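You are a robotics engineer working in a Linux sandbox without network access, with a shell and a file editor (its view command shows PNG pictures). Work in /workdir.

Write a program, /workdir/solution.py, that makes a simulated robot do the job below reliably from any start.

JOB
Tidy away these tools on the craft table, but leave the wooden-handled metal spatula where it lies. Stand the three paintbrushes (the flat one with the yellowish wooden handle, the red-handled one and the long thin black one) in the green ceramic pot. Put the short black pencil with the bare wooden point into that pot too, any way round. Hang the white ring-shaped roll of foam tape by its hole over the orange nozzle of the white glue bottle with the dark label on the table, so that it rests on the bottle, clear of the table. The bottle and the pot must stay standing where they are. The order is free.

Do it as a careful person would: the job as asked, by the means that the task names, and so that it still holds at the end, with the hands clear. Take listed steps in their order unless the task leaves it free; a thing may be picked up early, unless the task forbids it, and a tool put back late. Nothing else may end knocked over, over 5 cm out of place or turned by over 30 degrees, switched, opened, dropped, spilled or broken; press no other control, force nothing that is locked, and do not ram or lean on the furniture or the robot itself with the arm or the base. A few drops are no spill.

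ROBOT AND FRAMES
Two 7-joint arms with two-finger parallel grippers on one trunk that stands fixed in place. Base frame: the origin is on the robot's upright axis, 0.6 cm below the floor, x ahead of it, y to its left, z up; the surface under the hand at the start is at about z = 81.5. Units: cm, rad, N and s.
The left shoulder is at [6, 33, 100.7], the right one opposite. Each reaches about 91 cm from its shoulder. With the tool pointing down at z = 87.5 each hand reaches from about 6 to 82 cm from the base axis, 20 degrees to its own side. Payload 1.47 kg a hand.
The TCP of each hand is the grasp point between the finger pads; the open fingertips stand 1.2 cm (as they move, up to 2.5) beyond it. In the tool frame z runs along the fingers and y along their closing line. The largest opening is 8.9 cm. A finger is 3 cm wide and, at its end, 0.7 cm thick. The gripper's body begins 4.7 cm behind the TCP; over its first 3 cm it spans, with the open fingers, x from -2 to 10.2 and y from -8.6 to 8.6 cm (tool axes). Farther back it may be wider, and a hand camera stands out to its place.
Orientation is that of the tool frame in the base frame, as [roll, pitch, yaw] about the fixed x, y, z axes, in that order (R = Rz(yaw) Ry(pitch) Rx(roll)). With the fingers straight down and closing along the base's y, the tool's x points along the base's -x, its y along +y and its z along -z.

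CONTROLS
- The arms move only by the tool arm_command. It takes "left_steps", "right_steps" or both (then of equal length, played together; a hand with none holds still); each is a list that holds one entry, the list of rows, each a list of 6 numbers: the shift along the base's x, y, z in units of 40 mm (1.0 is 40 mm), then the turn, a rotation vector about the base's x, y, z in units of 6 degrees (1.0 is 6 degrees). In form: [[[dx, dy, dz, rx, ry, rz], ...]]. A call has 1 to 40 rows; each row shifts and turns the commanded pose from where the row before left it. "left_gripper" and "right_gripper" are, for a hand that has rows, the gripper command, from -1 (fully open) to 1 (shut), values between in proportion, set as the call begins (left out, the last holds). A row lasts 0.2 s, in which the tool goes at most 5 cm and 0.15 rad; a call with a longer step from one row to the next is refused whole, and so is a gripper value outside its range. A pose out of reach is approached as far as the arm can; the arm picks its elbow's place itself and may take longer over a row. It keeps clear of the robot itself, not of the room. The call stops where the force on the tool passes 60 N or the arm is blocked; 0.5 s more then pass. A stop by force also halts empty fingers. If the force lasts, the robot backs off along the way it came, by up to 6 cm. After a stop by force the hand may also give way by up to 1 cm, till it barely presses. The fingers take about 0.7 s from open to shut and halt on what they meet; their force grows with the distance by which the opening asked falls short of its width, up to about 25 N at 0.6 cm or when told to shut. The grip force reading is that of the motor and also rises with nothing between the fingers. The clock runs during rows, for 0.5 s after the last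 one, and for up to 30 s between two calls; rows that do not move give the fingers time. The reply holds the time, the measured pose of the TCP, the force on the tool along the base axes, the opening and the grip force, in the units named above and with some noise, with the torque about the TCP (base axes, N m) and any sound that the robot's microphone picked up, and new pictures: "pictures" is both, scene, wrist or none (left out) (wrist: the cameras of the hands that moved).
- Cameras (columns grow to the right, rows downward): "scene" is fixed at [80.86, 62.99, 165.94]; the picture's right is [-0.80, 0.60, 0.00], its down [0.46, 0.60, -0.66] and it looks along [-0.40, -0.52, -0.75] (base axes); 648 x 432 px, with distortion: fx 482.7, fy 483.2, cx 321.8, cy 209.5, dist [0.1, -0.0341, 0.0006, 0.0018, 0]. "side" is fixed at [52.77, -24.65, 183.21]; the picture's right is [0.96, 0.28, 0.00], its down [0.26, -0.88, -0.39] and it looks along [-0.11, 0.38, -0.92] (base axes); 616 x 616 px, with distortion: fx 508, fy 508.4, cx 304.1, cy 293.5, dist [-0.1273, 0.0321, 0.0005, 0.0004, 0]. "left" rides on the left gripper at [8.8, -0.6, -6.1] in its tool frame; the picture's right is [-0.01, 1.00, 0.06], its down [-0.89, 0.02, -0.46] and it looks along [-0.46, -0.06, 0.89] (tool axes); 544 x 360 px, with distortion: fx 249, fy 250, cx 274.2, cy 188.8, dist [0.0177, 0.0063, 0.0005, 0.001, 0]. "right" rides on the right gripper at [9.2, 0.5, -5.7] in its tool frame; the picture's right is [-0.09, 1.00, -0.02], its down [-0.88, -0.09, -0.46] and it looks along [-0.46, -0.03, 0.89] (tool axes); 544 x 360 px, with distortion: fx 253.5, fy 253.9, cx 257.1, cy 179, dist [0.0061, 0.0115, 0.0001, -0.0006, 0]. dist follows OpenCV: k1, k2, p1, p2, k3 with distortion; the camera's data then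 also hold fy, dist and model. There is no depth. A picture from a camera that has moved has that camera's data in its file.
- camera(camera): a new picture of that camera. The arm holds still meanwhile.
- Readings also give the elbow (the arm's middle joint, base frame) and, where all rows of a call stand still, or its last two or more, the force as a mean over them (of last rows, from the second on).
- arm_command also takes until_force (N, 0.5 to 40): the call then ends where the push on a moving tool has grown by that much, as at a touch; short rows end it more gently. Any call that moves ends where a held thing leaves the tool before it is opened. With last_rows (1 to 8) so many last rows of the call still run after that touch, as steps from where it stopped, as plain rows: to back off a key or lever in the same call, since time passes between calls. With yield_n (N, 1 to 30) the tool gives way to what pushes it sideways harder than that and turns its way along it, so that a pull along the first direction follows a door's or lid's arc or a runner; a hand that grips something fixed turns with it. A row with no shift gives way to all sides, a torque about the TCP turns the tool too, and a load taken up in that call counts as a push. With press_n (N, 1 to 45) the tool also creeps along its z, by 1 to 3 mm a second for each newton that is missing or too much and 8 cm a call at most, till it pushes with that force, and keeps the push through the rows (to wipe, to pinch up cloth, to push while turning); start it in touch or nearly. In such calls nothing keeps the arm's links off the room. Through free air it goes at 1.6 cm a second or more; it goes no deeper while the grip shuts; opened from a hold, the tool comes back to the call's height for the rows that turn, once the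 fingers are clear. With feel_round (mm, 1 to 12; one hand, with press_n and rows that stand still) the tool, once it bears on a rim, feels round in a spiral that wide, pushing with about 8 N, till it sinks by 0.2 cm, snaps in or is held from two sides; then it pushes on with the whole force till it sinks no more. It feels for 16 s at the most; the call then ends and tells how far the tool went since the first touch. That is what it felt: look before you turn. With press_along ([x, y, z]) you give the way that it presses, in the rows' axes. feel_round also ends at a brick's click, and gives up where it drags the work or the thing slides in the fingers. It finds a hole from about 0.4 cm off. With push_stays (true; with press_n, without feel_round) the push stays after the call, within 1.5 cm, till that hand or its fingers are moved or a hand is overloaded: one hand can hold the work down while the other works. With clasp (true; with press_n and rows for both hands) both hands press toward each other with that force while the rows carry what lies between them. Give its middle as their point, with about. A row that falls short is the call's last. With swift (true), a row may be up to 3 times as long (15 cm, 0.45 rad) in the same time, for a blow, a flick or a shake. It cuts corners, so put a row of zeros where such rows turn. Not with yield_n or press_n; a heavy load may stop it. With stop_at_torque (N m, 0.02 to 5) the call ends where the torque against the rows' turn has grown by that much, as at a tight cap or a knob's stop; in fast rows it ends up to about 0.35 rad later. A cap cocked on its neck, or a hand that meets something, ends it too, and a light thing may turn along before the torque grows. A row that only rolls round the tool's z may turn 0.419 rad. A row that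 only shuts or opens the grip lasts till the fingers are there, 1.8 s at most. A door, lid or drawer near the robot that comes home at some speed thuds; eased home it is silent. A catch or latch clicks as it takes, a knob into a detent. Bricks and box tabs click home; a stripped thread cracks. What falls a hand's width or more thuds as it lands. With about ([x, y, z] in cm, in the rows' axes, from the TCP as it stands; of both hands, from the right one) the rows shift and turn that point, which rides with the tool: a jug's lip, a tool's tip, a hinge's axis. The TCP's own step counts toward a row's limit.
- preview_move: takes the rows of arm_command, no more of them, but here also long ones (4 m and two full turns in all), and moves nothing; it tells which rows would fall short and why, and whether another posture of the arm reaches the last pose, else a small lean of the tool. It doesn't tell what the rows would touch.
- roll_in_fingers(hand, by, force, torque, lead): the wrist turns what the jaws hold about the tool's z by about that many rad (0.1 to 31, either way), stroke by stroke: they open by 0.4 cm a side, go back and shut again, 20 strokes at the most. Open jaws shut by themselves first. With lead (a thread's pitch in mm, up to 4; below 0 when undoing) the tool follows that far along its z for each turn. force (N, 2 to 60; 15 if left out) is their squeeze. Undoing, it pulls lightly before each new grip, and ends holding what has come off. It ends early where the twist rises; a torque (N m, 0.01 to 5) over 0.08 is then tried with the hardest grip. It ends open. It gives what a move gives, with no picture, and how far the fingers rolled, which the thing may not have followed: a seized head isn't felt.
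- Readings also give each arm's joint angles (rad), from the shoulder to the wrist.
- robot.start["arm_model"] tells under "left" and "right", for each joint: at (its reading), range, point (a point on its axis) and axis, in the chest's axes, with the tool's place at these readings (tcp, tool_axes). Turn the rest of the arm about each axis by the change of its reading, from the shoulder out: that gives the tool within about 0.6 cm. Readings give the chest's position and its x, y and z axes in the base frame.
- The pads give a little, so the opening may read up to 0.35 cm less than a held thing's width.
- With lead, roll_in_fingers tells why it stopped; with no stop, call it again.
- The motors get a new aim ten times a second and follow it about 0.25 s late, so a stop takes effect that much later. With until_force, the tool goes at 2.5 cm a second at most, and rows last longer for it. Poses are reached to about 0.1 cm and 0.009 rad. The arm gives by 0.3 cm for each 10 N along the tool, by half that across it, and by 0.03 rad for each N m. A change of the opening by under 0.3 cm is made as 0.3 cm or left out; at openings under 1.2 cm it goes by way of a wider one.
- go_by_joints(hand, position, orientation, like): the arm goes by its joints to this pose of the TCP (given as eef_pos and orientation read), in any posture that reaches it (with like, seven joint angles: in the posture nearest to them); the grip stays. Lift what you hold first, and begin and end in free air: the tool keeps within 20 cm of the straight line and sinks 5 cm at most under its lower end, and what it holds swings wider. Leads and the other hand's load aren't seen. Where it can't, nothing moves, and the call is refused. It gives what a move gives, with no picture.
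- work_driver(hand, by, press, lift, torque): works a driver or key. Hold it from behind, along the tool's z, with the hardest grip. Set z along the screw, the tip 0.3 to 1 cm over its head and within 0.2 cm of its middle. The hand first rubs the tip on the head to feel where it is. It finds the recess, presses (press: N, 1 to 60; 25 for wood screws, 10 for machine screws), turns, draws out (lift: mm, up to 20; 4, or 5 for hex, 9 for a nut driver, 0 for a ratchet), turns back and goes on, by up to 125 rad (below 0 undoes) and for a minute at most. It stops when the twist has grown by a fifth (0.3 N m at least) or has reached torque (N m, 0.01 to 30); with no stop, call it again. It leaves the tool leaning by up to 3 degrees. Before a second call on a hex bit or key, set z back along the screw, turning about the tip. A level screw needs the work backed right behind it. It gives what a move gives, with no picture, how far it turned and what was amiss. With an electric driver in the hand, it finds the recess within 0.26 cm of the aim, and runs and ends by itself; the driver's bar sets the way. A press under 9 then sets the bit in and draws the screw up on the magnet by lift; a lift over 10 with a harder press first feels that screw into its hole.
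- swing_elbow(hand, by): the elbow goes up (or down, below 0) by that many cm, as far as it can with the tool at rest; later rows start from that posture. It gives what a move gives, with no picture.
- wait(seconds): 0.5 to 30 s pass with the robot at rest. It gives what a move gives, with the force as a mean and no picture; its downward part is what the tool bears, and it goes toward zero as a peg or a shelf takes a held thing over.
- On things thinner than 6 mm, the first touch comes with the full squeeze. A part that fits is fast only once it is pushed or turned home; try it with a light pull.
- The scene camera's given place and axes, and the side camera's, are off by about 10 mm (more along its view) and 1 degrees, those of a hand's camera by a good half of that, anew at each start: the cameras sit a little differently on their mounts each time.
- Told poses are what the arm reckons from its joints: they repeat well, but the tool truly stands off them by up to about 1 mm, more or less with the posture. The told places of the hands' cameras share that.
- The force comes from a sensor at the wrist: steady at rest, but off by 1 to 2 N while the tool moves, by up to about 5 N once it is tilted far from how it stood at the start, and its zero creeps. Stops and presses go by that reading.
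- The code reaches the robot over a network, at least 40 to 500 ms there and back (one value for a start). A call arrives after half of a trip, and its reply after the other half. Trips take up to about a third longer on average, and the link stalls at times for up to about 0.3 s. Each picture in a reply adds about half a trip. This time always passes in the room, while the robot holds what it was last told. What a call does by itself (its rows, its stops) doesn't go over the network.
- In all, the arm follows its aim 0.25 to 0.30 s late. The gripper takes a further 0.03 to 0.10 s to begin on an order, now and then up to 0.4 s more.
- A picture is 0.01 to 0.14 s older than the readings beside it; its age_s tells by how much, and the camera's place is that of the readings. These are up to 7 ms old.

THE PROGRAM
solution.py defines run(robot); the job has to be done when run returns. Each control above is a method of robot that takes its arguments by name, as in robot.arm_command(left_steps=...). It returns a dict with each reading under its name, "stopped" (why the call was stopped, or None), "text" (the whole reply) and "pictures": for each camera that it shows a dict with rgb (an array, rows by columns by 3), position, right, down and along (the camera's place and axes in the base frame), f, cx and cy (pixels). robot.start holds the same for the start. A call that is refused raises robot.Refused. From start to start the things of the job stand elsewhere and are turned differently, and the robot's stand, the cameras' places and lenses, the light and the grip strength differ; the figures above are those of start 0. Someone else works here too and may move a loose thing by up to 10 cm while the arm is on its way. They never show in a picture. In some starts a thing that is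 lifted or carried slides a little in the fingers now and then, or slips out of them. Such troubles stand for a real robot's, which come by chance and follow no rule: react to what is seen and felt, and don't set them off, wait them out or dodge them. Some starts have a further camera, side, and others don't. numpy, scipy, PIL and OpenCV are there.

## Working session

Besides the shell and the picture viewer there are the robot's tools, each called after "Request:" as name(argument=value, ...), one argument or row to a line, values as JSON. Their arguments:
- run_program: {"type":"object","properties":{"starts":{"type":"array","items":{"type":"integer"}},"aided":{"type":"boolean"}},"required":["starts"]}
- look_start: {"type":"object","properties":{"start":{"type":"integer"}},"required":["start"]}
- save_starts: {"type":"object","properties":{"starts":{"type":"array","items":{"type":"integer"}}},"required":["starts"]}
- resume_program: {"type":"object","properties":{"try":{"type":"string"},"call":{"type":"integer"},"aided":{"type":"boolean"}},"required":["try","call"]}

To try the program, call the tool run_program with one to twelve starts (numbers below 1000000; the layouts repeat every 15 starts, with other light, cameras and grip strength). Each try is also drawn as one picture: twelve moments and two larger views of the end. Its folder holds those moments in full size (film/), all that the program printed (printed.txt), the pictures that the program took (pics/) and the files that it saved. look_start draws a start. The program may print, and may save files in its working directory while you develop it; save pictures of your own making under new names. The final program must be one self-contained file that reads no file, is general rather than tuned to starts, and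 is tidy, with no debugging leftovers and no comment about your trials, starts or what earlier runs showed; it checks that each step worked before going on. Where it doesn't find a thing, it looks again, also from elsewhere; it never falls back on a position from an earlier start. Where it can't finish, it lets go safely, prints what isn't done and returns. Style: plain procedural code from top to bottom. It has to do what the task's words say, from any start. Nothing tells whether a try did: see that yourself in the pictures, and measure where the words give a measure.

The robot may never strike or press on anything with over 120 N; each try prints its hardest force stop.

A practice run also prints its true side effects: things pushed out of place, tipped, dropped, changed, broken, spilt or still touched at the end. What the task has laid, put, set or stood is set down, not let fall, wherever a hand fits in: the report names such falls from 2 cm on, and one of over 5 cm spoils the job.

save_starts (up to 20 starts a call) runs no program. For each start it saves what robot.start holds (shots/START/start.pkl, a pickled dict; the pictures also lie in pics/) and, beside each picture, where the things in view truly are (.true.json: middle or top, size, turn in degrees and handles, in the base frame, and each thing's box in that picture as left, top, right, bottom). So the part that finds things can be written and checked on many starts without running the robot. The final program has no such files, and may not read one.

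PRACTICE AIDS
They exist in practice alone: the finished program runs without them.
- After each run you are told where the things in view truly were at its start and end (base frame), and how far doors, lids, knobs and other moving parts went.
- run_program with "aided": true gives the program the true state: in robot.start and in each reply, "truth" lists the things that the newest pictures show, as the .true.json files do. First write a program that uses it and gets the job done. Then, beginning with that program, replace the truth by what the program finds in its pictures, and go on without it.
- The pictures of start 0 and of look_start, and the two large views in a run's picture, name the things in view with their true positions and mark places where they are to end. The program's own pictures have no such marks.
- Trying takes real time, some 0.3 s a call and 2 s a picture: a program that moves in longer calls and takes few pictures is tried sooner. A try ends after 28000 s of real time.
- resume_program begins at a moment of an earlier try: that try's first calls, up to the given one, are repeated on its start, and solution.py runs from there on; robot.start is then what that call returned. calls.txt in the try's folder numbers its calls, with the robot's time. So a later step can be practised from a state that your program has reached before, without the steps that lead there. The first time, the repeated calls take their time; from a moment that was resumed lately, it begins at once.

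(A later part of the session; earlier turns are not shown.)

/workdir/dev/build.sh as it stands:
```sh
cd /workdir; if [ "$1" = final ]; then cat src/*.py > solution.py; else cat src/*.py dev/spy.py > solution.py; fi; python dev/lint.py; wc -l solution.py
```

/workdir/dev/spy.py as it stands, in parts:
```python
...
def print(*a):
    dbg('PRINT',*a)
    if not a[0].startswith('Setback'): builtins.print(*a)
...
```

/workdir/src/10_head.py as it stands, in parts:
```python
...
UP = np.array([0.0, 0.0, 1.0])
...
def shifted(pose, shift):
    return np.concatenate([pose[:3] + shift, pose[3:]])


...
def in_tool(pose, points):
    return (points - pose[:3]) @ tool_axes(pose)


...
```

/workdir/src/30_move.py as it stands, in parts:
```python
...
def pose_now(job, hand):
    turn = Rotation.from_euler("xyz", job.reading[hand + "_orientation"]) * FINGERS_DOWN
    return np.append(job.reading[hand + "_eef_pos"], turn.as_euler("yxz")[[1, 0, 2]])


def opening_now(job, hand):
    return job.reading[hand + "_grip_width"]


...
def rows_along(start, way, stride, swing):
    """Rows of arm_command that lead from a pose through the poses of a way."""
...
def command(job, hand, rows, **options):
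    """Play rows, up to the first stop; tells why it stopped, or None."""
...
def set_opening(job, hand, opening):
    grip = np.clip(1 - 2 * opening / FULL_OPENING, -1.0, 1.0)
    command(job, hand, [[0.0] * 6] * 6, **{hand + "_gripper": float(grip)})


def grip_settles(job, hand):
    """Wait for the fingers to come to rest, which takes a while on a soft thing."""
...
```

Request:
run_program(
  starts=[301,302,303,304,305,306,307,308,309,310,311,312],
)

```text
start 301: the program ran to its end; ended at 812 s after 396 calls; force stops 0; side effects: none; picture: runs/039_start301/film.png
truly, at the start (base frame, cm): paste spatula middle [79.8, -0.8, 84.9], turned -153.0 degrees; flat paintbrush middle [38.5, -24.8, 84.6], turned 79.0 degrees; brush pot middle [38.9, 4.4, 89.2], turned 42.0 degrees; soft dusting brush middle [64.4, -32.8, 84.7], turned 87.0 degrees; fine paintbrush middle [77.9, 5.5, 84.5], turned 16.0 degrees; black pencil middle [61.9, -7.9, 84.5], turned 96.0 degrees; foam tape roll middle [53.0, -2.6, 84.6], turned 151.0 degrees; glue bottle middle [62.1, 10.0, 93.4], turned -74.0 degrees
truly, at the end (base frame, cm): paste spatula middle [79.8, -0.8, 84.9], turned -153.0 degrees; flat paintbrush middle [39.7, 6.8, 93.8], turned 40.0 degrees; brush pot middle [38.9, 4.4, 89.2], turned 42.0 degrees; soft dusting brush middle [37.3, 5.7, 92.9], turned 104.0 degrees; fine paintbrush middle [38.3, 6.1, 93.2], turned 101.0 degrees; black pencil middle [38.8, 4.8, 88.5], turned 175.0 degrees; foam tape roll middle [62.4, 10.1, 96.0], turned 137.0 degrees; glue bottle middle [62.1, 10.0, 93.4], turned -74.0 degrees
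Setback with the foam tape: a finger met something above the table.
Setback with the foam tape: it slipped in the fingers.
Setback with the red brush: it slipped in the fingers.
All is put away.

start 302: the program ran to its end; ended at 520 s after 268 calls; force stops 0; side effects: none; picture: runs/039_start302/film.png
truly, at the start (base frame, cm): paste spatula middle [76.6, 2.5, 72.4], turned -152.0 degrees; flat paintbrush middle [37.6, -29.7, 72.1], turned 83.0 degrees; brush pot middle [55.5, -29.1, 76.1], turned -24.0 degrees; soft dusting brush middle [62.4, -21.5, 72.2], turned 84.0 degrees; fine paintbrush middle [74.7, 8.0, 72.0], turned 18.0 degrees; black pencil middle [42.9, -13.5, 72.0], turned 96.0 degrees; foam tape roll middle [58.6, 7.2, 72.1], turned -153.0 degrees; glue bottle middle [63.5, 18.6, 79.2], turned -162.0 degrees; clear wrapper middle [69.0, 10.5, 72.2], its own corners [[65.9, 11.0, 71.7], [66.4, 8.7, 71.7], [72.1, 10.5, 71.7], [71.7, 12.0, 71.8]], 71% lying open; small sorting dish middle [71.1, -11.0, 72.9], turned -122.0 degrees
truly, at the end (base frame, cm): paste spatula middle [76.6, 2.5, 72.4], turned -152.0 degrees; flat paintbrush middle [55.3, -27.0, 80.0], turned 70.0 degrees; brush pot middle [55.5, -29.1, 76.1], turned -24.0 degrees; soft dusting brush middle [56.2, -27.8, 79.2], turned 64.0 degrees; fine paintbrush middle [54.6, -27.0, 79.8], turned 70.0 degrees; black pencil middle [56.0, -28.7, 75.5], turned 115.0 degrees; foam tape roll middle [63.5, 18.6, 81.3], turned -141.0 degrees; glue bottle middle [63.5, 18.6, 79.2], turned -162.0 degrees
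All is put away.

start 303: the program ran to its end; ended at 495 s after 271 calls; force stops 0; side effects: none; picture: runs/039_start303/film.png
truly, at the start (base frame, cm): paste spatula middle [76.5, -2.3, 85.9], turned -153.0 degrees; flat paintbrush middle [42.4, -34.7, 85.6], turned 77.0 degrees; brush pot middle [47.1, -7.2, 90.3], turned 143.0 degrees; soft dusting brush middle [60.1, -31.0, 85.7], turned -80.0 degrees; fine paintbrush middle [74.5, 4.0, 85.5], turned 16.0 degrees; black pencil middle [33.6, 1.2, 85.5], turned 4.0 degrees; foam tape roll middle [36.4, 11.4, 85.6], turned 0.0 degrees; glue bottle middle [49.2, 11.7, 94.1], turned -35.0 degrees
truly, at the end (base frame, cm): paste spatula middle [76.5, -2.3, 85.9], turned -153.0 degrees; flat paintbrush middle [47.6, -4.9, 94.7], turned 89.0 degrees; brush pot middle [47.1, -7.2, 90.3], turned 143.0 degrees; soft dusting brush middle [48.4, -8.7, 93.9], turned -21.0 degrees; fine paintbrush middle [44.8, -5.6, 94.6], turned 98.0 degrees; black pencil middle [47.0, -6.4, 89.5], turned 180.0 degrees; foam tape roll middle [49.2, 11.7, 96.6], turned -15.0 degrees; glue bottle middle [49.2, 11.7, 94.1], turned -35.0 degrees
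All is put away.

start 304: the program ran to its end; ended at 511 s after 269 calls; force stops 0; side effects: none; picture: runs/039_start304/film.png
truly, at the start (base frame, cm): paste spatula middle [72.7, -0.8, 75.7], turned -152.0 degrees; flat paintbrush middle [59.2, -30.4, 75.4], turned -82.0 degrees; brush pot middle [55.5, -4.8, 79.6], turned -22.0 degrees; soft dusting brush middle [37.4, -19.1, 75.5], turned -22.0 degrees; fine paintbrush middle [70.7, 4.9, 75.3], turned 18.0 degrees; black pencil middle [36.7, 8.8, 75.3], turned -172.0 degrees; foam tape roll middle [37.5, -2.8, 75.4], turned -179.0 degrees; glue bottle middle [46.3, 13.0, 83.0], turned 4.0 degrees; clear wrapper middle [65.6, 6.3, 75.7], its own corners [[64.0, 8.9, 75.6], [62.6, 6.5, 75.1], [67.5, 5.8, 76.0], [68.6, 5.0, 76.3]], 62% lying open
truly, at the end (base frame, cm): paste spatula middle [72.7, -0.8, 75.7], turned -152.0 degrees; flat paintbrush middle [56.9, -6.7, 83.7], turned -22.0 degrees; brush pot middle [55.5, -4.8, 79.6], turned -22.0 degrees; soft dusting brush middle [56.4, -3.0, 83.1], turned 13.0 degrees; fine paintbrush middle [57.4, -4.2, 83.1], turned 31.0 degrees; black pencil middle [55.4, -4.6, 78.9], turned 179.0 degrees; foam tape roll middle [46.4, 13.0, 85.3], turned -149.0 degrees; glue bottle middle [46.3, 13.0, 83.0], turned 4.0 degrees
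All is put away.

start 305: the program ran to its end; ended at 522 s after 267 calls; force stops 0; side effects: none; picture: runs/039_start305/film.png
truly, at the start (base frame, cm): paste spatula middle [84.6, 5.2, 80.7], turned -149.0 degrees; flat paintbrush middle [57.9, -19.6, 80.4], turned -109.0 degrees; brush pot middle [57.0, -5.0, 84.9], turned 170.0 degrees; soft dusting brush middle [71.9, -23.9, 80.5], turned -67.0 degrees; fine paintbrush middle [82.4, 11.1, 80.3], turned 20.0 degrees; black pencil middle [41.9, -18.4, 80.3], turned 106.0 degrees; foam tape roll middle [50.4, 3.1, 80.4], turned 92.0 degrees; glue bottle middle [53.7, 14.0, 88.3], turned -162.0 degrees
truly, at the end (base frame, cm): paste spatula middle [84.6, 5.2, 80.7], turned -149.0 degrees; flat paintbrush middle [59.4, -4.8, 89.1], turned -6.0 degrees; brush pot middle [57.2, -4.9, 84.9], turned 170.0 degrees; soft dusting brush middle [58.7, -6.1, 88.4], turned -4.0 degrees; fine paintbrush middle [59.3, -4.0, 88.6], turned -6.0 degrees; black pencil middle [57.1, -5.2, 84.1], turned 176.0 degrees; foam tape roll middle [53.7, 14.1, 90.7], turned 98.0 degrees; glue bottle middle [53.7, 14.0, 88.3], turned -162.0 degrees
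All is put away.

start 306: the program ran to its end; ended at 660 s after 388 calls; force stops 0; side effects: none; picture: runs/039_start306/film.png
truly, at the start (base frame, cm): paste spatula middle [73.2, 10.5, 74.1], turned -146.0 degrees; flat paintbrush middle [62.6, -20.0, 73.8], turned -96.0 degrees; brush pot middle [48.0, -15.3, 77.9], turned 118.0 degrees; soft dusting brush middle [35.6, -16.3, 73.9], turned 60.0 degrees; fine paintbrush middle [70.8, 15.8, 73.7], turned 23.0 degrees; black pencil middle [52.3, 7.0, 73.7], turned 72.0 degrees; foam tape roll middle [40.1, 7.2, 73.8], turned 90.0 degrees; glue bottle middle [48.7, 20.7, 81.2], turned -167.0 degrees; clear wrapper middle [64.9, 17.7, 74.0], its own corners [[61.8, 18.5, 73.4], [62.5, 15.7, 73.8], [67.6, 18.5, 73.4], [67.2, 19.3, 75.1]], 73% lying open; sponge middle [71.9, -24.0, 74.9]; small sorting dish middle [69.4, -2.3, 74.6], turned -46.0 degrees
truly, at the end (base frame, cm): paste spatula middle [73.2, 10.5, 74.1], turned -146.0 degrees; flat paintbrush middle [50.2, -14.6, 81.9], turned -11.0 degrees; brush pot middle [48.0, -15.3, 77.9], turned 118.0 degrees; soft dusting brush middle [49.5, -15.6, 81.0], turned -14.0 degrees; fine paintbrush middle [49.3, -16.4, 81.6], turned -4.0 degrees; black pencil middle [48.8, -15.8, 77.9], turned 142.0 degrees; foam tape roll middle [48.7, 20.7, 83.4], turned 113.0 degrees; glue bottle middle [48.7, 20.7, 81.2], turned -167.0 degrees
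Setback with the foam tape: it slipped in the fingers.
Setback with the foam tape: it slipped in the fingers.
Setback with the red brush: it seems to have moved.
All is put away.

start 307: the program ran to its end; ended at 426 s after 248 calls; force stops 0; side effects: none; picture: runs/039_start307/film.png
truly, at the start (base frame, cm): paste spatula middle [76.1, 9.2, 74.8], turned -147.0 degrees; flat paintbrush middle [64.1, -20.0, 74.5], turned -87.0 degrees; brush pot middle [57.0, -1.9, 78.6], turned -90.0 degrees; soft dusting brush middle [48.4, -11.8, 74.6], turned 82.0 degrees; fine paintbrush middle [73.8, 14.6, 74.4], turned 23.0 degrees; black pencil middle [41.4, -13.4, 74.4], turned 62.0 degrees; foam tape roll middle [48.1, 7.8, 74.5], turned 164.0 degrees; glue bottle middle [49.5, 15.4, 82.1], turned 19.0 degrees; paper hat cutout middle [62.5, 60.3, 74.2], turned 106.0 degrees; greeting card middle [67.3, 79.7, 74.1], turned -84.0 degrees; plywood sledge shape middle [70.2, 57.0, 74.3], turned 70.0 degrees; paper poinsettia middle [70.4, 57.2, 74.1], turned 62.0 degrees; fox card middle [64.8, 48.5, 74.1], turned 104.0 degrees; paper poinsettia middle [72.1, 58.7, 74.1], turned -15.0 degrees; paper baubles cutout middle [71.6, 53.6, 74.2], turned -131.0 degrees; paper poinsettia middle [73.4, 56.7, 74.1], turned -2.0 degrees
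truly, at the end (base frame, cm): paste spatula middle [76.1, 9.2, 74.8], turned -147.0 degrees; flat paintbrush middle [58.6, -0.3, 82.6], turned 21.0 degrees; brush pot middle [57.0, -1.9, 78.6], turned -90.0 degrees; soft dusting brush middle [58.5, -1.5, 81.8], turned 17.0 degrees; fine paintbrush middle [59.0, -2.6, 82.1], turned 13.0 degrees; black pencil middle [57.6, -2.0, 78.5], turned 177.0 degrees; foam tape roll middle [49.5, 15.4, 84.4], turned 159.0 degrees; glue bottle middle [49.5, 15.4, 82.1], turned 19.0 degrees
All is put away.

start 308: the program ran to its end; ended at 453 s after 245 calls; force stops 0; side effects: none; picture: runs/039_start308/film.png
truly, at the start (base frame, cm): paste spatula middle [77.7, 8.6, 82.5], turned -146.0 degrees; flat paintbrush middle [65.1, -23.9, 82.3], turned -79.0 degrees; brush pot middle [53.9, -0.8, 86.8], turned 55.0 degrees; soft dusting brush middle [37.3, -27.2, 82.4], turned 54.0 degrees; fine paintbrush middle [75.0, 14.5, 82.1], turned 24.0 degrees; black pencil middle [48.4, -19.8, 82.2], turned -36.0 degrees; foam tape roll middle [40.3, 4.5, 82.3], turned 74.0 degrees; glue bottle middle [59.6, 23.0, 90.6], turned -143.0 degrees
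truly, at the end (base frame, cm): paste spatula middle [77.7, 8.6, 82.5], turned -146.0 degrees; flat paintbrush middle [56.0, 0.0, 91.0], turned 15.0 degrees; brush pot middle [53.9, -0.8, 86.8], turned 55.0 degrees; soft dusting brush middle [54.9, 0.6, 90.6], turned 6.0 degrees; fine paintbrush middle [56.1, -0.8, 90.4], turned 14.0 degrees; black pencil middle [54.6, -0.2, 86.7], turned -122.0 degrees; foam tape roll middle [59.8, 23.0, 93.1], turned 82.0 degrees; glue bottle middle [59.6, 23.0, 90.6], turned -143.0 degrees
All is put away.

start 309: the program ran to its end; ended at 424 s after 247 calls; force stops 0; side effects: none; picture: runs/039_start309/film.png
truly, at the start (base frame, cm): paste spatula middle [76.6, 2.9, 81.1], turned -152.0 degrees; flat paintbrush middle [61.6, -23.5, 80.7], turned -101.0 degrees; brush pot middle [58.9, 6.9, 85.2], turned 152.0 degrees; soft dusting brush middle [31.0, -33.5, 80.8], turned 54.0 degrees; fine paintbrush middle [74.5, 8.9, 80.6], turned 17.0 degrees; black pencil middle [36.6, 0.0, 80.6], turned 156.0 degrees; foam tape roll middle [42.0, 13.4, 80.7], turned -74.0 degrees; glue bottle middle [53.3, 15.3, 88.6], turned -31.0 degrees
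truly, at the end (base frame, cm): paste spatula middle [76.6, 2.9, 81.1], turned -152.0 degrees; flat paintbrush middle [61.6, 8.3, 89.5], turned 51.0 degrees; brush pot middle [59.3, 7.4, 85.2], turned 152.0 degrees; soft dusting brush middle [60.1, 8.2, 88.8], turned 48.0 degrees; fine paintbrush middle [60.5, 9.1, 88.8], turned 36.0 degrees; black pencil middle [59.4, 7.7, 84.7], turned -134.0 degrees; foam tape roll middle [53.3, 15.3, 91.0], turned -29.0 degrees; glue bottle middle [53.3, 15.3, 88.6], turned -31.0 degrees
All is put away.

start 310: the program ran to its end; ended at 578 s after 287 calls; force stops 0; side effects: none; picture: runs/039_start310/film.png
truly, at the start (base frame, cm): paste spatula middle [76.0, 9.5, 73.7], turned -146.0 degrees; flat paintbrush middle [46.9, -21.3, 73.5], turned -156.0 degrees; brush pot middle [54.8, -1.6, 77.5], turned 25.0 degrees; soft dusting brush middle [64.6, -18.9, 73.5], turned 117.0 degrees; fine paintbrush middle [73.5, 14.9, 73.3], turned 24.0 degrees; black pencil middle [40.3, -10.5, 73.4], turned 35.0 degrees; foam tape roll middle [41.1, 1.7, 73.4], turned -82.0 degrees; glue bottle middle [58.5, 18.4, 81.2], turned 178.0 degrees; clear wrapper middle [67.5, 16.6, 73.5], its own corners [[64.3, 16.9, 73.0], [65.1, 14.6, 73.0], [70.6, 17.0, 73.0], [70.2, 18.4, 73.1]], 73% lying open
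truly, at the end (base frame, cm): paste spatula middle [76.0, 9.5, 73.7], turned -146.0 degrees; flat paintbrush middle [56.2, -3.5, 81.6], turned -19.0 degrees; brush pot middle [54.8, -1.6, 77.5], turned 25.0 degrees; soft dusting brush middle [55.6, -0.3, 80.6], turned 67.0 degrees; fine paintbrush middle [55.0, -3.4, 81.1], turned -51.0 degrees; black pencil middle [55.3, -0.9, 76.9], turned 136.0 degrees; foam tape roll middle [58.6, 18.5, 83.5], turned -74.0 degrees; glue bottle middle [58.5, 18.4, 81.2], turned 178.0 degrees
Setback with the pencil: it seems to have moved.
All is put away.

start 311: the program ran to its end; ended at 710 s after 363 calls; force stops 0; side effects: none; picture: runs/039_start311/film.png
truly, at the start (base frame, cm): paste spatula middle [79.2, 1.7, 83.6], turned -151.0 degrees; flat paintbrush middle [63.2, -29.3, 83.3], turned -96.0 degrees; brush pot middle [43.8, -2.3, 87.9], turned -18.0 degrees; soft dusting brush middle [52.8, -25.9, 83.4], turned 34.0 degrees; fine paintbrush middle [77.0, 7.8, 83.2], turned 18.0 degrees; black pencil middle [40.2, -24.2, 83.2], turned 77.0 degrees; foam tape roll middle [52.2, 11.3, 83.3], turned 49.0 degrees; glue bottle middle [58.0, 21.8, 91.8], turned 123.0 degrees
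truly, at the end (base frame, cm): paste spatula middle [79.2, 1.7, 83.6], turned -151.0 degrees; flat paintbrush middle [45.8, -4.0, 92.6], turned -2.0 degrees; brush pot middle [43.8, -2.2, 87.9], turned -18.0 degrees; soft dusting brush middle [43.6, -0.6, 91.4], turned 94.0 degrees; fine paintbrush middle [44.6, -3.9, 92.2], turned -22.0 degrees; black pencil middle [43.8, -1.7, 87.2], turned 163.0 degrees; foam tape roll middle [57.6, 21.4, 94.3], turned 48.0 degrees; glue bottle middle [58.0, 21.8, 91.8], turned 123.0 degrees
Setback with the foam tape: it slipped in the fingers.
Setback with the foam tape: it slipped in the fingers.
Found in its place, where it may have fallen: the foam tape.
All is put away.

start 312: the program ran to its end; ended at 545 s after 265 calls; force stops 0; side effects: none; picture: runs/039_start312/film.png
truly, at the start (base frame, cm): paste spatula middle [77.7, 4.6, 74.8], turned -153.0 degrees; flat paintbrush middle [61.9, -23.8, 74.6], turned -95.0 degrees; brush pot middle [44.1, -4.3, 78.6], turned 97.0 degrees; soft dusting brush middle [40.7, -18.5, 74.6], turned 6.0 degrees; fine paintbrush middle [75.9, 10.2, 74.4], turned 17.0 degrees; black pencil middle [40.6, -30.5, 74.5], turned -32.0 degrees; foam tape roll middle [56.3, 1.2, 74.5], turned -102.0 degrees; glue bottle middle [62.7, 19.6, 81.9], turned 74.0 degrees; sponge middle [72.2, -32.2, 75.7]
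truly, at the end (base frame, cm): paste spatula middle [77.7, 4.6, 74.8], turned -153.0 degrees; flat paintbrush middle [43.4, -2.2, 82.6], turned 82.0 degrees; brush pot middle [44.1, -4.3, 78.6], turned 97.0 degrees; soft dusting brush middle [45.6, -3.9, 81.8], turned -8.0 degrees; fine paintbrush middle [46.2, -5.4, 82.6], turned 16.0 degrees; black pencil middle [44.0, -4.4, 77.9], turned -162.0 degrees; foam tape roll middle [62.8, 19.5, 84.2], turned -99.0 degrees; glue bottle middle [62.7, 19.6, 81.9], turned 74.0 degrees
Setback with the flat brush: it seems to have moved.
All is put away.
```

```bash
cd /workdir && cp solution.py dev/final_039.py; ls runs/039_start311/film | tail -4; python3 - <<'EOF'
import cv2,glob,numpy as np
ims=[]
for d in sorted(glob.glob('runs/039_*')):
    f=sorted(x for x in glob.glob(d+'/film/*') if 'end' not in x.split('/')[-1])[-1]
    im=cv2.imread(f); h,w=im.shape[:2]
    im=cv2.resize(im[int(.36*h):int(.95*h),int(.25*w):int(.78*w)],(420,312),interpolation=cv2.INTER_CUBIC)
    cv2.putText(im,d[-3:],(4,18),0,0.6,(0,255,255),2); ims.append(im)
cv2.imwrite('dev/out/ends039.png',np.vstack([np.hstack(ims[i:i+4]) for i in (0,4,8)]))
EOF
```

```text
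08_334s.png
09_440s.png
10_580s.png
11_710s.png
```

View /workdir/dev/out/ends039.png

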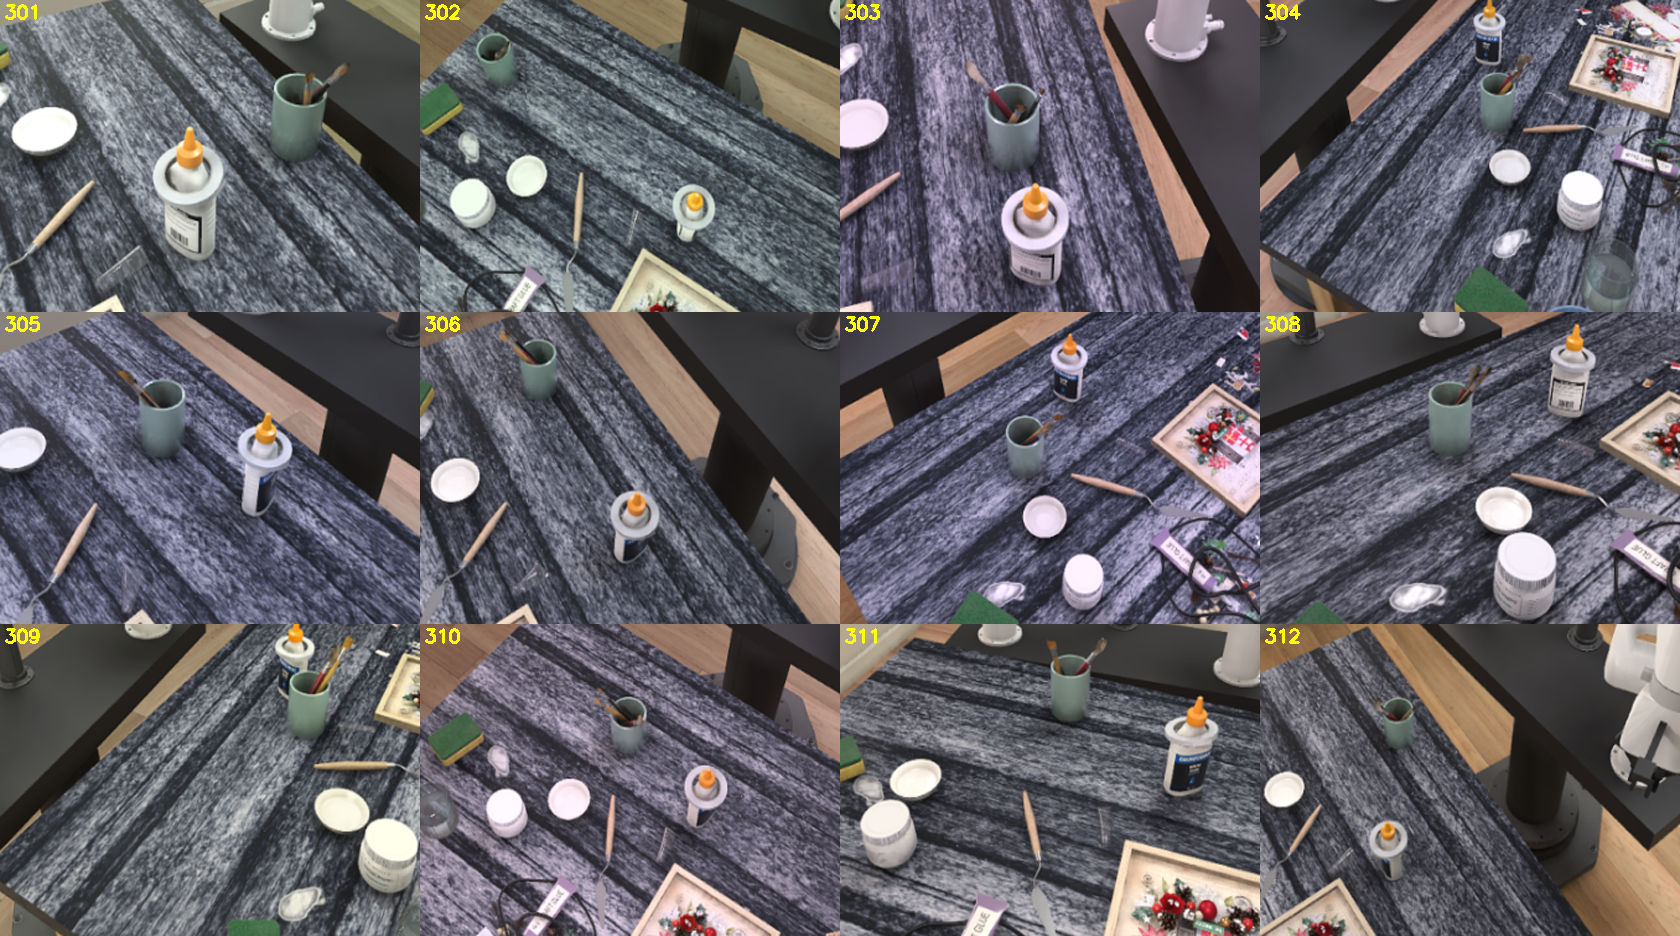

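Request:
run_program(
  starts=[313,314,315,4516,4517,4518,4519,4520,4521,4522,4523,4524],
)

```text
start 313: the program ran to its end; ended at 625 s after 314 calls; force stops 0; side effects: none; picture: runs/040_start313/film.png
truly, at the start (base frame, cm): paste spatula middle [77.4, 4.2, 74.6], turned -150.0 degrees; flat paintbrush middle [66.2, -22.8, 74.3], turned -76.0 degrees; brush pot middle [38.5, -4.0, 78.4], turned 168.0 degrees; soft dusting brush middle [51.0, -21.5, 74.4], turned -39.0 degrees; fine paintbrush middle [75.3, 9.6, 74.2], turned 20.0 degrees; black pencil middle [47.1, -2.4, 74.2], turned -19.0 degrees; foam tape roll middle [49.8, 16.0, 74.3], turned 31.0 degrees; glue bottle middle [54.7, 34.9, 82.1], turned 180.0 degrees; clear wrapper middle [69.4, 11.8, 74.4], its own corners [[66.6, 13.4, 73.9], [66.6, 10.6, 73.9], [72.2, 11.8, 73.9], [72.6, 12.3, 74.2]], 69% lying open
truly, at the end (base frame, cm): paste spatula middle [77.4, 4.2, 74.6], turned -150.0 degrees; flat paintbrush middle [39.4, -6.3, 82.7], turned -24.0 degrees; brush pot middle [38.5, -4.0, 78.4], turned 168.0 degrees; soft dusting brush middle [39.7, -4.9, 81.5], turned -39.0 degrees; fine paintbrush middle [38.2, -6.2, 82.0], turned -59.0 degrees; black pencil middle [39.1, -4.2, 77.8], turned -97.0 degrees; foam tape roll middle [54.8, 35.0, 84.4], turned 62.0 degrees; glue bottle middle [54.7, 34.9, 82.1], turned 180.0 degrees
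Setback with the pencil: it seems to have moved.
All is put away.

start 314: the program ran to its end; ended at 521 s after 289 calls; force stops 0; side effects: none; picture: runs/040_start314/film.png
truly, at the start (base frame, cm): paste spatula middle [71.3, 11.8, 73.3], turned -144.0 degrees; flat paintbrush middle [61.0, -17.7, 73.1], turned -87.0 degrees; brush pot middle [50.0, -2.2, 77.0], turned 103.0 degrees; soft dusting brush middle [47.1, -26.8, 73.2], turned 139.0 degrees; fine paintbrush middle [68.8, 16.9, 72.9], turned 25.0 degrees; black pencil middle [51.7, -16.1, 73.0], turned -18.0 degrees; foam tape roll middle [44.9, 12.3, 73.0], turned 108.0 degrees; glue bottle middle [55.0, 18.7, 80.5], turned 59.0 degrees; paper hat cutout middle [60.0, 61.9, 72.7], turned 74.0 degrees; greeting card middle [59.9, 79.5, 72.7], turned -82.0 degrees; plywood sledge shape middle [63.6, 57.7, 72.9], turned 72.0 degrees; paper poinsettia middle [63.9, 58.0, 72.7], turned 65.0 degrees; paper poinsettia middle [65.4, 59.5, 72.7], turned -12.0 degrees; paper baubles cutout middle [65.1, 54.5, 72.8], turned -129.0 degrees; paper poinsettia middle [66.8, 57.5, 72.7], turned 1.0 degrees; fox card middle [56.0, 45.5, 72.7], turned 133.0 degrees
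truly, at the end (base frame, cm): paste spatula middle [71.3, 11.8, 73.3], turned -144.0 degrees; flat paintbrush middle [51.8, -3.0, 80.8], turned -20.0 degrees; brush pot middle [50.0, -2.2, 77.0], turned 103.0 degrees; soft dusting brush middle [51.0, -3.7, 80.2], turned -21.0 degrees; fine paintbrush middle [51.9, -2.2, 80.3], turned -20.0 degrees; black pencil middle [50.9, -2.4, 76.5], turned -93.0 degrees; foam tape roll middle [55.1, 18.7, 82.7], turned 112.0 degrees; glue bottle middle [55.1, 18.7, 80.5], turned 59.0 degrees; fox card middle [56.0, 45.5, 72.7], turned 133.0 degrees
Setback with the foam tape: it seems to have moved.
All is put away.

start 315: the program ran to its end; ended at 410 s after 245 calls; force stops 0; side effects: none; picture: runs/040_start315/film.png
truly, at the start (base frame, cm): paste spatula middle [74.7, 19.0, 82.3], turned -140.0 degrees; flat paintbrush middle [38.5, -9.3, 81.9], turned 84.0 degrees; brush pot middle [57.5, -11.4, 86.4], turned 96.0 degrees; soft dusting brush middle [67.4, -13.7, 82.0], turned 102.0 degrees; fine paintbrush middle [71.4, 24.5, 81.8], turned 30.0 degrees; black pencil middle [54.6, 9.5, 81.8], turned -113.0 degrees; foam tape roll middle [47.6, 17.5, 81.9], turned 48.0 degrees; glue bottle middle [49.9, 43.0, 90.0], turned -149.0 degrees
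truly, at the end (base frame, cm): paste spatula middle [74.7, 19.0, 82.3], turned -140.0 degrees; flat paintbrush middle [59.1, -9.7, 90.7], turned 69.0 degrees; brush pot middle [57.5, -11.4, 86.4], turned 96.0 degrees; soft dusting brush middle [57.8, -9.8, 89.8], turned 73.0 degrees; fine paintbrush middle [58.8, -13.5, 90.4], turned -16.0 degrees; black pencil middle [57.4, -10.4, 85.8], turned 178.0 degrees; foam tape roll middle [50.1, 43.0, 92.4], turned 52.0 degrees; glue bottle middle [49.9, 43.0, 90.0], turned -149.0 degrees; paper hat cutout middle [53.4, 64.0, 81.6], turned 142.0 degrees; fox card middle [57.3, 60.2, 81.5], turned -34.0 degrees
All is put away.

start 4516: the program ran to its end; ended at 557 s after 287 calls; force stops 0; side effects: none; picture: runs/040_start4516/film.png
truly, at the start (base frame, cm): paste spatula middle [79.8, -0.8, 84.9], turned -153.0 degrees; flat paintbrush middle [38.5, -24.8, 84.6], turned 79.0 degrees; brush pot middle [38.9, 4.4, 89.2], turned 42.0 degrees; soft dusting brush middle [64.4, -32.8, 84.7], turned 87.0 degrees; fine paintbrush middle [77.9, 5.5, 84.5], turned 16.0 degrees; black pencil middle [61.9, -7.9, 84.5], turned 96.0 degrees; foam tape roll middle [53.0, -2.6, 84.6], turned 151.0 degrees; glue bottle middle [62.1, 10.0, 93.4], turned -74.0 degrees
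truly, at the end (base frame, cm): paste spatula middle [79.8, -0.8, 84.9], turned -153.0 degrees; flat paintbrush middle [39.7, 6.7, 93.6], turned 52.0 degrees; brush pot middle [38.9, 4.4, 89.2], turned 42.0 degrees; soft dusting brush middle [36.7, 4.6, 93.1], turned 129.0 degrees; fine paintbrush middle [37.1, 5.5, 93.0], turned 131.0 degrees; black pencil middle [38.8, 4.7, 88.5], turned 174.0 degrees; foam tape roll middle [62.0, 9.9, 96.0], turned 155.0 degrees; glue bottle middle [62.1, 10.0, 93.4], turned -74.0 degrees
Setback with the foam tape: it seems to have moved.
All is put away.

start 4517: the program ran to its end; ended at 699 s after 333 calls; force stops 0; side effects: none; picture: runs/040_start4517/film.png
truly, at the start (base frame, cm): paste spatula middle [76.6, 2.5, 72.4], turned -152.0 degrees; flat paintbrush middle [37.6, -29.7, 72.1], turned 83.0 degrees; brush pot middle [55.5, -29.1, 76.1], turned -24.0 degrees; soft dusting brush middle [62.4, -21.5, 72.2], turned 84.0 degrees; fine paintbrush middle [74.7, 8.0, 72.0], turned 18.0 degrees; black pencil middle [42.9, -13.5, 72.0], turned 96.0 degrees; foam tape roll middle [58.6, 7.2, 72.1], turned -153.0 degrees; glue bottle middle [63.5, 18.6, 79.2], turned -162.0 degrees
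truly, at the end (base frame, cm): paste spatula middle [76.6, 2.5, 72.4], turned -152.0 degrees; flat paintbrush middle [55.5, -27.0, 80.0], turned 64.0 degrees; brush pot middle [55.4, -29.2, 76.1], turned -24.0 degrees; soft dusting brush middle [56.3, -27.9, 79.2], turned 58.0 degrees; fine paintbrush middle [56.9, -28.4, 79.7], turned 59.0 degrees; black pencil middle [55.8, -28.5, 75.5], turned 140.0 degrees; foam tape roll middle [63.6, 18.7, 81.4], turned -141.0 degrees; glue bottle middle [63.5, 18.6, 79.2], turned -162.0 degrees
Setback with the thin black brush: it slipped in the fingers.
All is put away.

start 4518: the program ran to its end; ended at 602 s after 317 calls; force stops 0; side effects: none; picture: runs/040_start4518/film.png
truly, at the start (base frame, cm): paste spatula middle [76.5, -2.3, 85.9], turned -153.0 degrees; flat paintbrush middle [42.4, -34.7, 85.6], turned 77.0 degrees; brush pot middle [47.1, -7.2, 90.3], turned 143.0 degrees; soft dusting brush middle [60.1, -31.0, 85.7], turned -80.0 degrees; fine paintbrush middle [74.5, 4.0, 85.5], turned 16.0 degrees; black pencil middle [33.6, 1.2, 85.5], turned 4.0 degrees; foam tape roll middle [36.4, 11.4, 85.6], turned 0.0 degrees; glue bottle middle [49.2, 11.7, 94.1], turned -35.0 degrees
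truly, at the end (base frame, cm): paste spatula middle [76.5, -2.3, 85.9], turned -153.0 degrees; flat paintbrush middle [47.6, -4.6, 95.0], turned 75.0 degrees; brush pot middle [47.2, -7.1, 90.3], turned 143.0 degrees; soft dusting brush middle [49.2, -6.9, 94.0], turned 43.0 degrees; fine paintbrush middle [46.6, -4.9, 94.2], turned 75.0 degrees; black pencil middle [47.0, -6.4, 89.5], turned 180.0 degrees; foam tape roll middle [49.1, 11.7, 96.6], turned 1.0 degrees; glue bottle middle [49.2, 11.7, 94.1], turned -35.0 degrees
Setback with the foam tape: it seems to have moved.
Setback with the red brush: it slipped in the fingers.
Found in its place, where it may have fallen: the red brush.
All is put away.

start 4519: the program ran to its end; ended at 599 s after 298 calls; force stops 0; side effects: none; picture: runs/040_start4519/film.png
truly, at the start (base frame, cm): paste spatula middle [72.7, -0.8, 75.7], turned -152.0 degrees; flat paintbrush middle [59.3, -30.4, 75.4], turned -82.0 degrees; brush pot middle [55.5, -4.8, 79.6], turned -22.0 degrees; soft dusting brush middle [37.4, -19.1, 75.5], turned -22.0 degrees; fine paintbrush middle [70.7, 4.9, 75.3], turned 18.0 degrees; black pencil middle [36.7, 8.8, 75.3], turned -172.0 degrees; foam tape roll middle [37.5, -2.8, 75.4], turned -178.0 degrees; glue bottle middle [46.3, 13.0, 83.0], turned 4.0 degrees; clear wrapper middle [65.5, 6.4, 75.7], its own corners [[64.0, 8.9, 75.6], [62.6, 6.5, 75.1], [67.5, 5.8, 76.0], [68.6, 5.0, 76.3]], 62% lying open; fox card middle [63.3, 38.4, 75.0], turned -44.0 degrees; small sorting dish middle [62.7, -16.7, 76.2], turned -82.0 degrees
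truly, at the end (base frame, cm): paste spatula middle [72.7, -0.8, 75.7], turned -152.0 degrees; flat paintbrush middle [55.2, -2.6, 83.6], turned 75.0 degrees; brush pot middle [55.6, -4.8, 79.6], turned -22.0 degrees; soft dusting brush middle [56.9, -4.3, 83.1], turned 54.0 degrees; fine paintbrush middle [56.8, -3.2, 83.1], turned 24.0 degrees; black pencil middle [55.5, -4.3, 78.9], turned 172.0 degrees; foam tape roll middle [46.5, 13.0, 85.3], turned -172.0 degrees; glue bottle middle [46.3, 13.0, 83.0], turned 4.0 degrees
Setback with the red brush: it is not well in the fingers.
All is put away.

start 4520: the program ran to its end; ended at 581 s after 269 calls; force stops 0; side effects: none; picture: runs/040_start4520/film.png
truly, at the start (base frame, cm): paste spatula middle [84.6, 5.2, 80.7], turned -149.0 degrees; flat paintbrush middle [57.9, -19.6, 80.4], turned -109.0 degrees; brush pot middle [57.0, -5.0, 84.9], turned 170.0 degrees; soft dusting brush middle [71.9, -23.9, 80.5], turned -67.0 degrees; fine paintbrush middle [82.4, 11.1, 80.3], turned 20.0 degrees; black pencil middle [41.9, -18.4, 80.3], turned 106.0 degrees; foam tape roll middle [50.4, 3.1, 80.4], turned 92.0 degrees; glue bottle middle [53.7, 14.0, 88.3], turned -162.0 degrees
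truly, at the end (base frame, cm): paste spatula middle [84.6, 5.2, 80.7], turned -149.0 degrees; flat paintbrush middle [59.3, -5.1, 89.1], turned 6.0 degrees; brush pot middle [57.1, -4.9, 84.9], turned 170.0 degrees; soft dusting brush middle [58.7, -3.8, 88.4], turned 0.0 degrees; fine paintbrush middle [59.1, -6.1, 88.7], turned 4.0 degrees; black pencil middle [57.0, -4.9, 84.1], turned 171.0 degrees; foam tape roll middle [53.5, 14.5, 90.6], turned 123.0 degrees; glue bottle middle [53.6, 14.0, 88.3], turned -162.0 degrees
All is put away.

start 4521: the program ran to its end; ended at 467 s after 250 calls; force stops 0; side effects: none; picture: runs/040_start4521/film.png
truly, at the start (base frame, cm): paste spatula middle [73.2, 10.5, 74.1], turned -146.0 degrees; flat paintbrush middle [62.6, -20.0, 73.8], turned -96.0 degrees; brush pot middle [48.0, -15.3, 77.9], turned 118.0 degrees; soft dusting brush middle [35.6, -16.3, 73.9], turned 60.0 degrees; fine paintbrush middle [70.8, 15.8, 73.7], turned 23.0 degrees; black pencil middle [52.3, 7.0, 73.7], turned 72.0 degrees; foam tape roll middle [40.1, 7.2, 73.8], turned 90.0 degrees; glue bottle middle [48.7, 20.7, 81.2], turned -167.0 degrees; sponge middle [71.9, -24.0, 74.9]
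truly, at the end (base frame, cm): paste spatula middle [73.2, 10.5, 74.1], turned -146.0 degrees; flat paintbrush middle [48.0, -13.3, 81.8], turned 77.0 degrees; brush pot middle [48.0, -15.3, 77.9], turned 118.0 degrees; soft dusting brush middle [49.7, -15.4, 81.1], turned -28.0 degrees; fine paintbrush middle [48.8, -17.1, 81.7], turned -20.0 degrees; black pencil middle [48.5, -16.3, 78.0], turned 123.0 degrees; foam tape roll middle [48.7, 20.6, 83.4], turned 92.0 degrees; glue bottle middle [48.7, 20.7, 81.2], turned -167.0 degrees
All is put away.

start 4522: the program ran to its end; ended at 470 s after 248 calls; force stops 0; side effects: none; picture: runs/040_start4522/film.png
truly, at the start (base frame, cm): paste spatula middle [76.1, 9.2, 74.8], turned -147.0 degrees; flat paintbrush middle [64.1, -20.0, 74.5], turned -87.0 degrees; brush pot middle [57.0, -1.9, 78.6], turned -90.0 degrees; soft dusting brush middle [48.4, -11.8, 74.6], turned 82.0 degrees; fine paintbrush middle [73.8, 14.6, 74.4], turned 23.0 degrees; black pencil middle [41.4, -13.4, 74.4], turned 62.0 degrees; foam tape roll middle [48.1, 7.8, 74.5], turned 164.0 degrees; glue bottle middle [49.5, 15.4, 82.1], turned 19.0 degrees; clear wrapper middle [67.7, 16.5, 74.6], its own corners [[64.5, 16.9, 74.1], [65.2, 14.6, 74.1], [70.9, 16.8, 74.1], [70.4, 18.2, 74.1]], 73% lying open
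truly, at the end (base frame, cm): paste spatula middle [76.1, 9.2, 74.8], turned -147.0 degrees; flat paintbrush middle [58.4, -0.1, 82.7], turned 16.0 degrees; brush pot middle [56.9, -1.8, 78.6], turned -90.0 degrees; soft dusting brush middle [58.4, -1.6, 81.8], turned 20.0 degrees; fine paintbrush middle [58.9, -2.5, 82.1], turned 14.0 degrees; black pencil middle [56.8, -1.6, 78.0], turned -176.0 degrees; foam tape roll middle [49.5, 15.3, 84.4], turned 163.0 degrees; glue bottle middle [49.5, 15.4, 82.1], turned 19.0 degrees
All is put away.

start 4523: the program ran to its end; ended at 659 s after 380 calls; force stops 0; side effects: foam tape was dropped, not set down; picture: runs/040_start4523/film.png
truly, at the start (base frame, cm): paste spatula middle [77.7, 8.6, 82.5], turned -146.0 degrees; flat paintbrush middle [65.1, -23.9, 82.3], turned -79.0 degrees; brush pot middle [53.9, -0.8, 86.8], turned 55.0 degrees; soft dusting brush middle [37.3, -27.2, 82.4], turned 54.0 degrees; fine paintbrush middle [75.0, 14.5, 82.1], turned 24.0 degrees; black pencil middle [48.4, -19.8, 82.2], turned -36.0 degrees; foam tape roll middle [40.3, 4.5, 82.3], turned 74.0 degrees; glue bottle middle [59.6, 23.0, 90.6], turned -143.0 degrees; paper hat cutout middle [62.3, 54.6, 81.9], turned 156.0 degrees; plywood sledge shape middle [70.1, 60.5, 82.1], turned 71.0 degrees; paper poinsettia middle [70.4, 60.8, 81.8], turned 64.0 degrees; paper poinsettia middle [72.1, 62.4, 81.9], turned -13.0 degrees; paper baubles cutout middle [71.8, 56.8, 81.9], turned -130.0 degrees; fox card middle [63.0, 44.2, 81.9], turned -71.0 degrees; frosted paper sprig middle [69.5, 50.9, 81.8], turned 46.0 degrees; paper poinsettia middle [73.7, 60.2, 81.9], turned 0.0 degrees
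truly, at the end (base frame, cm): paste spatula middle [77.7, 8.6, 82.5], turned -146.0 degrees; flat paintbrush middle [56.2, -1.4, 91.0], turned -15.0 degrees; brush pot middle [54.0, -0.8, 86.8], turned 55.0 degrees; soft dusting brush middle [55.3, -2.3, 90.3], turned -16.0 degrees; fine paintbrush middle [56.2, -0.3, 90.5], turned -10.0 degrees; black pencil middle [54.4, -1.4, 86.0], turned -136.0 degrees; foam tape roll middle [59.2, 23.6, 92.9], turned 59.0 degrees; glue bottle middle [59.6, 23.0, 90.6], turned -143.0 degrees
Setback with the foam tape: it seems to have moved.
Setback with the foam tape: it slipped in the fingers.
Found in its place, where it may have fallen: the foam tape.
Setback with the thin black brush: it slipped in the fingers.
All is put away.

start 4524: the program ran to its end; ended at 484 s after 255 calls; force stops 0; side effects: none; picture: runs/040_start4524/film.png
truly, at the start (base frame, cm): paste spatula middle [76.6, 2.9, 81.1], turned -152.0 degrees; flat paintbrush middle [61.6, -23.5, 80.7], turned -101.0 degrees; brush pot middle [58.9, 6.9, 85.2], turned 152.0 degrees; soft dusting brush middle [31.0, -33.5, 80.8], turned 54.0 degrees; fine paintbrush middle [74.5, 8.9, 80.6], turned 17.0 degrees; black pencil middle [36.6, 0.0, 80.6], turned 156.0 degrees; foam tape roll middle [42.0, 13.4, 80.7], turned -74.0 degrees; glue bottle middle [53.3, 15.3, 88.6], turned -31.0 degrees; clear wrapper middle [68.4, 11.0, 80.8], its own corners [[64.9, 11.8, 80.3], [65.8, 9.0, 80.5], [71.5, 11.4, 80.5], [71.4, 12.7, 80.3]], 77% lying open
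truly, at the end (base frame, cm): paste spatula middle [76.6, 2.9, 81.1], turned -152.0 degrees; flat paintbrush middle [59.7, 9.2, 89.5], turned 98.0 degrees; brush pot middle [58.9, 6.9, 85.2], turned 152.0 degrees; soft dusting brush middle [60.0, 7.5, 88.8], turned 54.0 degrees; fine paintbrush middle [58.0, 9.2, 89.2], turned 87.0 degrees; black pencil middle [58.3, 7.4, 84.5], turned -143.0 degrees; foam tape roll middle [53.3, 15.1, 91.0], turned -27.0 degrees; glue bottle middle [53.3, 15.3, 88.6], turned -31.0 degrees
All is put away.
```

```bash
cd /workdir; sed -n '48,92p' runs/040_start4523/calls.txt | awk '{printf "%s:%s:%s  ",$1,$2,substr($4,1,3)}'; echo; grep -h "hold ring over" runs/0[23]*/dbg.txt | awk '{print $5}' | sort -n | tr '\n' ' '; cat src/10_head.py src/20_arm.py src/30_move.py > solution.py && cat >> solution.py <<'EOF'
def run(robot):
    np.set_printoptions(suppress=True)
    job=Record(robot=robot,reading=robot.start)
    def tell(s):
        r=robot.camera(camera='left'); p=pose_now(job,'left')
        print(s[:50],job.reading['t'],opening_now(job,'left'),job.reading['left_gripper_force'],[in_tool(p,np.array(t['centre'])).round(1) for t in r['truth'] if 'foam' in t['name']])
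    set_opening(job,'left',5.1); grip_settles(job,'left')
    tell('grip'); p=pose_now(job,'left')
    top=np.array([63.47,18.56,93.93,0,0,0.52]); up=shifted(p,16*UP)
    for q in (shifted(p,9*UP),up,(up+top)/2,top):
        s=command(job,'left',rows_along(pose_now(job,'left'),[q],3.0,0.12)); tell(str(s))
EOF
```

```text
48:89.5:go_  49:91.3:arm  50:91.4:cam  51:93.8:arm  52:93.9:cam  53:94.2:pre  54:95.4:arm  55:98.0:arm  56:101.1:arm  57:101.1:cam  58:102.7:arm  59:104.7:arm  60:107.0:go_  61:108.8:arm  62:108.8:cam  63:111.3:arm  64:111.3:cam  65:113.5:arm  66:115.8:go_  67:117.6:arm  68:117.7:cam  69:120.1:arm  70:120.2:cam  71:120.4:pre  72:121.6:arm  73:124.2:arm  74:127.1:arm  75:127.2:cam  76:128.0:arm  77:130.0:arm  78:131.0:arm  79:131.1:cam  80:132.3:arm  81:133.9:arm  82:135.7:arm  83:137.5:arm  84:138.9:arm  85:139.9:arm  86:141.2:arm  87:143.5:go_  88:143.6:cam  89:145.6:arm  90:145.6:cam  91:147.5:arm  92:147.6:cam  
0.0 2.4 2.5 2.7 2.7 2.7 2.8 2.8 2.8 2.9 3.0 3.0 3.0 3.1 3.2 3.2 3.3 3.3 3.3 3.5 3.5 3.5 3.5 3.6 3.7 3.9 4.0 4.0 4.0 4.1 4.2 4.2 4.2 4.2 4.3 4.3 4.4 4.5 4.6 4.7 4.7 4.7 4.8 4.8 4.9 5.0 5.0 5.1 5.1 5.2 5.4 5.4 5.5 5.6 5.6 5.6 5.7 5.8 5.8 5.8 5.8 5.8 5.9 5.9 5.9 5.9 6.1 6.2 6.3 6.4 6.4 6.6 6.6 6.8 6.9 7.1 7.2 7.4 7.5 7.5 7.6 7.8 7.8 8.1 8.3 8.4 9.2 
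```

Request:
resume_program(
  try="034_start197",
  call=61,
  aided=true,
)

```text
start 197: the program ran to its end; ended at 133 s after 11 calls; force stops 0; side effects: foam tape is still touched; picture: runs/041_start197/film.png
truly, at the start (base frame, cm): paste spatula middle [76.6, 2.5, 72.4], turned -152.0 degrees; flat paintbrush middle [37.6, -29.7, 72.1], turned 83.0 degrees; brush pot middle [55.5, -29.1, 76.1], turned -24.0 degrees; soft dusting brush middle [62.4, -21.5, 72.2], turned 84.0 degrees; fine paintbrush middle [74.7, 8.0, 72.0], turned 18.0 degrees; black pencil middle [42.9, -13.5, 72.0], turned 96.0 degrees; foam tape roll middle [58.6, 7.2, 72.1], turned -153.0 degrees; glue bottle middle [63.5, 18.6, 79.2], turned -162.0 degrees
truly, at the end (base frame, cm): paste spatula middle [76.6, 2.5, 72.4], turned -152.0 degrees; flat paintbrush middle [37.6, -29.7, 72.1], turned 83.0 degrees; brush pot middle [55.5, -29.1, 76.1], turned -24.0 degrees; soft dusting brush middle [62.4, -21.5, 72.2], turned 84.0 degrees; fine paintbrush middle [74.7, 8.0, 72.0], turned 18.0 degrees; black pencil middle [42.9, -13.5, 72.0], turned 96.0 degrees; foam tape roll middle [63.4, 18.6, 91.8], turned -144.0 degrees; glue bottle middle [63.5, 18.6, 79.2], turned -162.0 degrees; clear wrapper middle [69.0, 10.5, 72.2], its own corners [[65.9, 11.0, 71.7], [66.4, 8.7, 71.7], [72.1, 10.5, 71.7], [71.7, 12.0, 71.8]], 71% lying open; Christmas frame middle [81.5, 23.4, 73.0], turned -91.0 degrees; paper deer cutout middle [75.4, 38.9, 71.8], turned 18.0 degrees; paper leaf middle [71.9, 41.7, 71.7], turned 53.0 degrees; frosted paper sprig middle [73.4, 40.9, 71.7], turned 40.0 degrees; paper leaf middle [78.4, 40.3, 71.8], turned -134.0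 degrees; fox card middle [70.5, 44.1, 71.8], turned -1.0 degrees; paper leaf sprig middle [81.1, 39.4, 71.7], turned -74.0 degrees
grip 124.4 5.44 10.4 [array([ 0., -0.,  2.])]
None 126.2 5.44 10.5 [array([0.1, 0. , 1.9])]
None 128.2 5.44 9.8 [array([0.1, 0.1, 1.9])]
None 130.1 5.44 9.4 [array([0.1, 0. , 2. ])]
None 132.0 5.44 10.0 [array([ 0.1, -0.1,  2. ])]
```

```bash
cd /workdir && sed -i "s/set_opening(job,'left',5.1); grip_settles(job,'left')/set_opening(job,'left',5.74); command(job,'left',[[0.0]*6]*2)/" solution.py && tail -9 solution.py | head -5
```

```text
    job=Record(robot=robot,reading=robot.start)
    def tell(s):
        r=robot.camera(camera='left'); p=pose_now(job,'left')
        print(s[:50],job.reading['t'],opening_now(job,'left'),job.reading['left_gripper_force'],[in_tool(p,np.array(t['centre'])).round(1) for t in r['truth'] if 'foam' in t['name']])
    set_opening(job,'left',5.74); command(job,'left',[[0.0]*6]*2)
```

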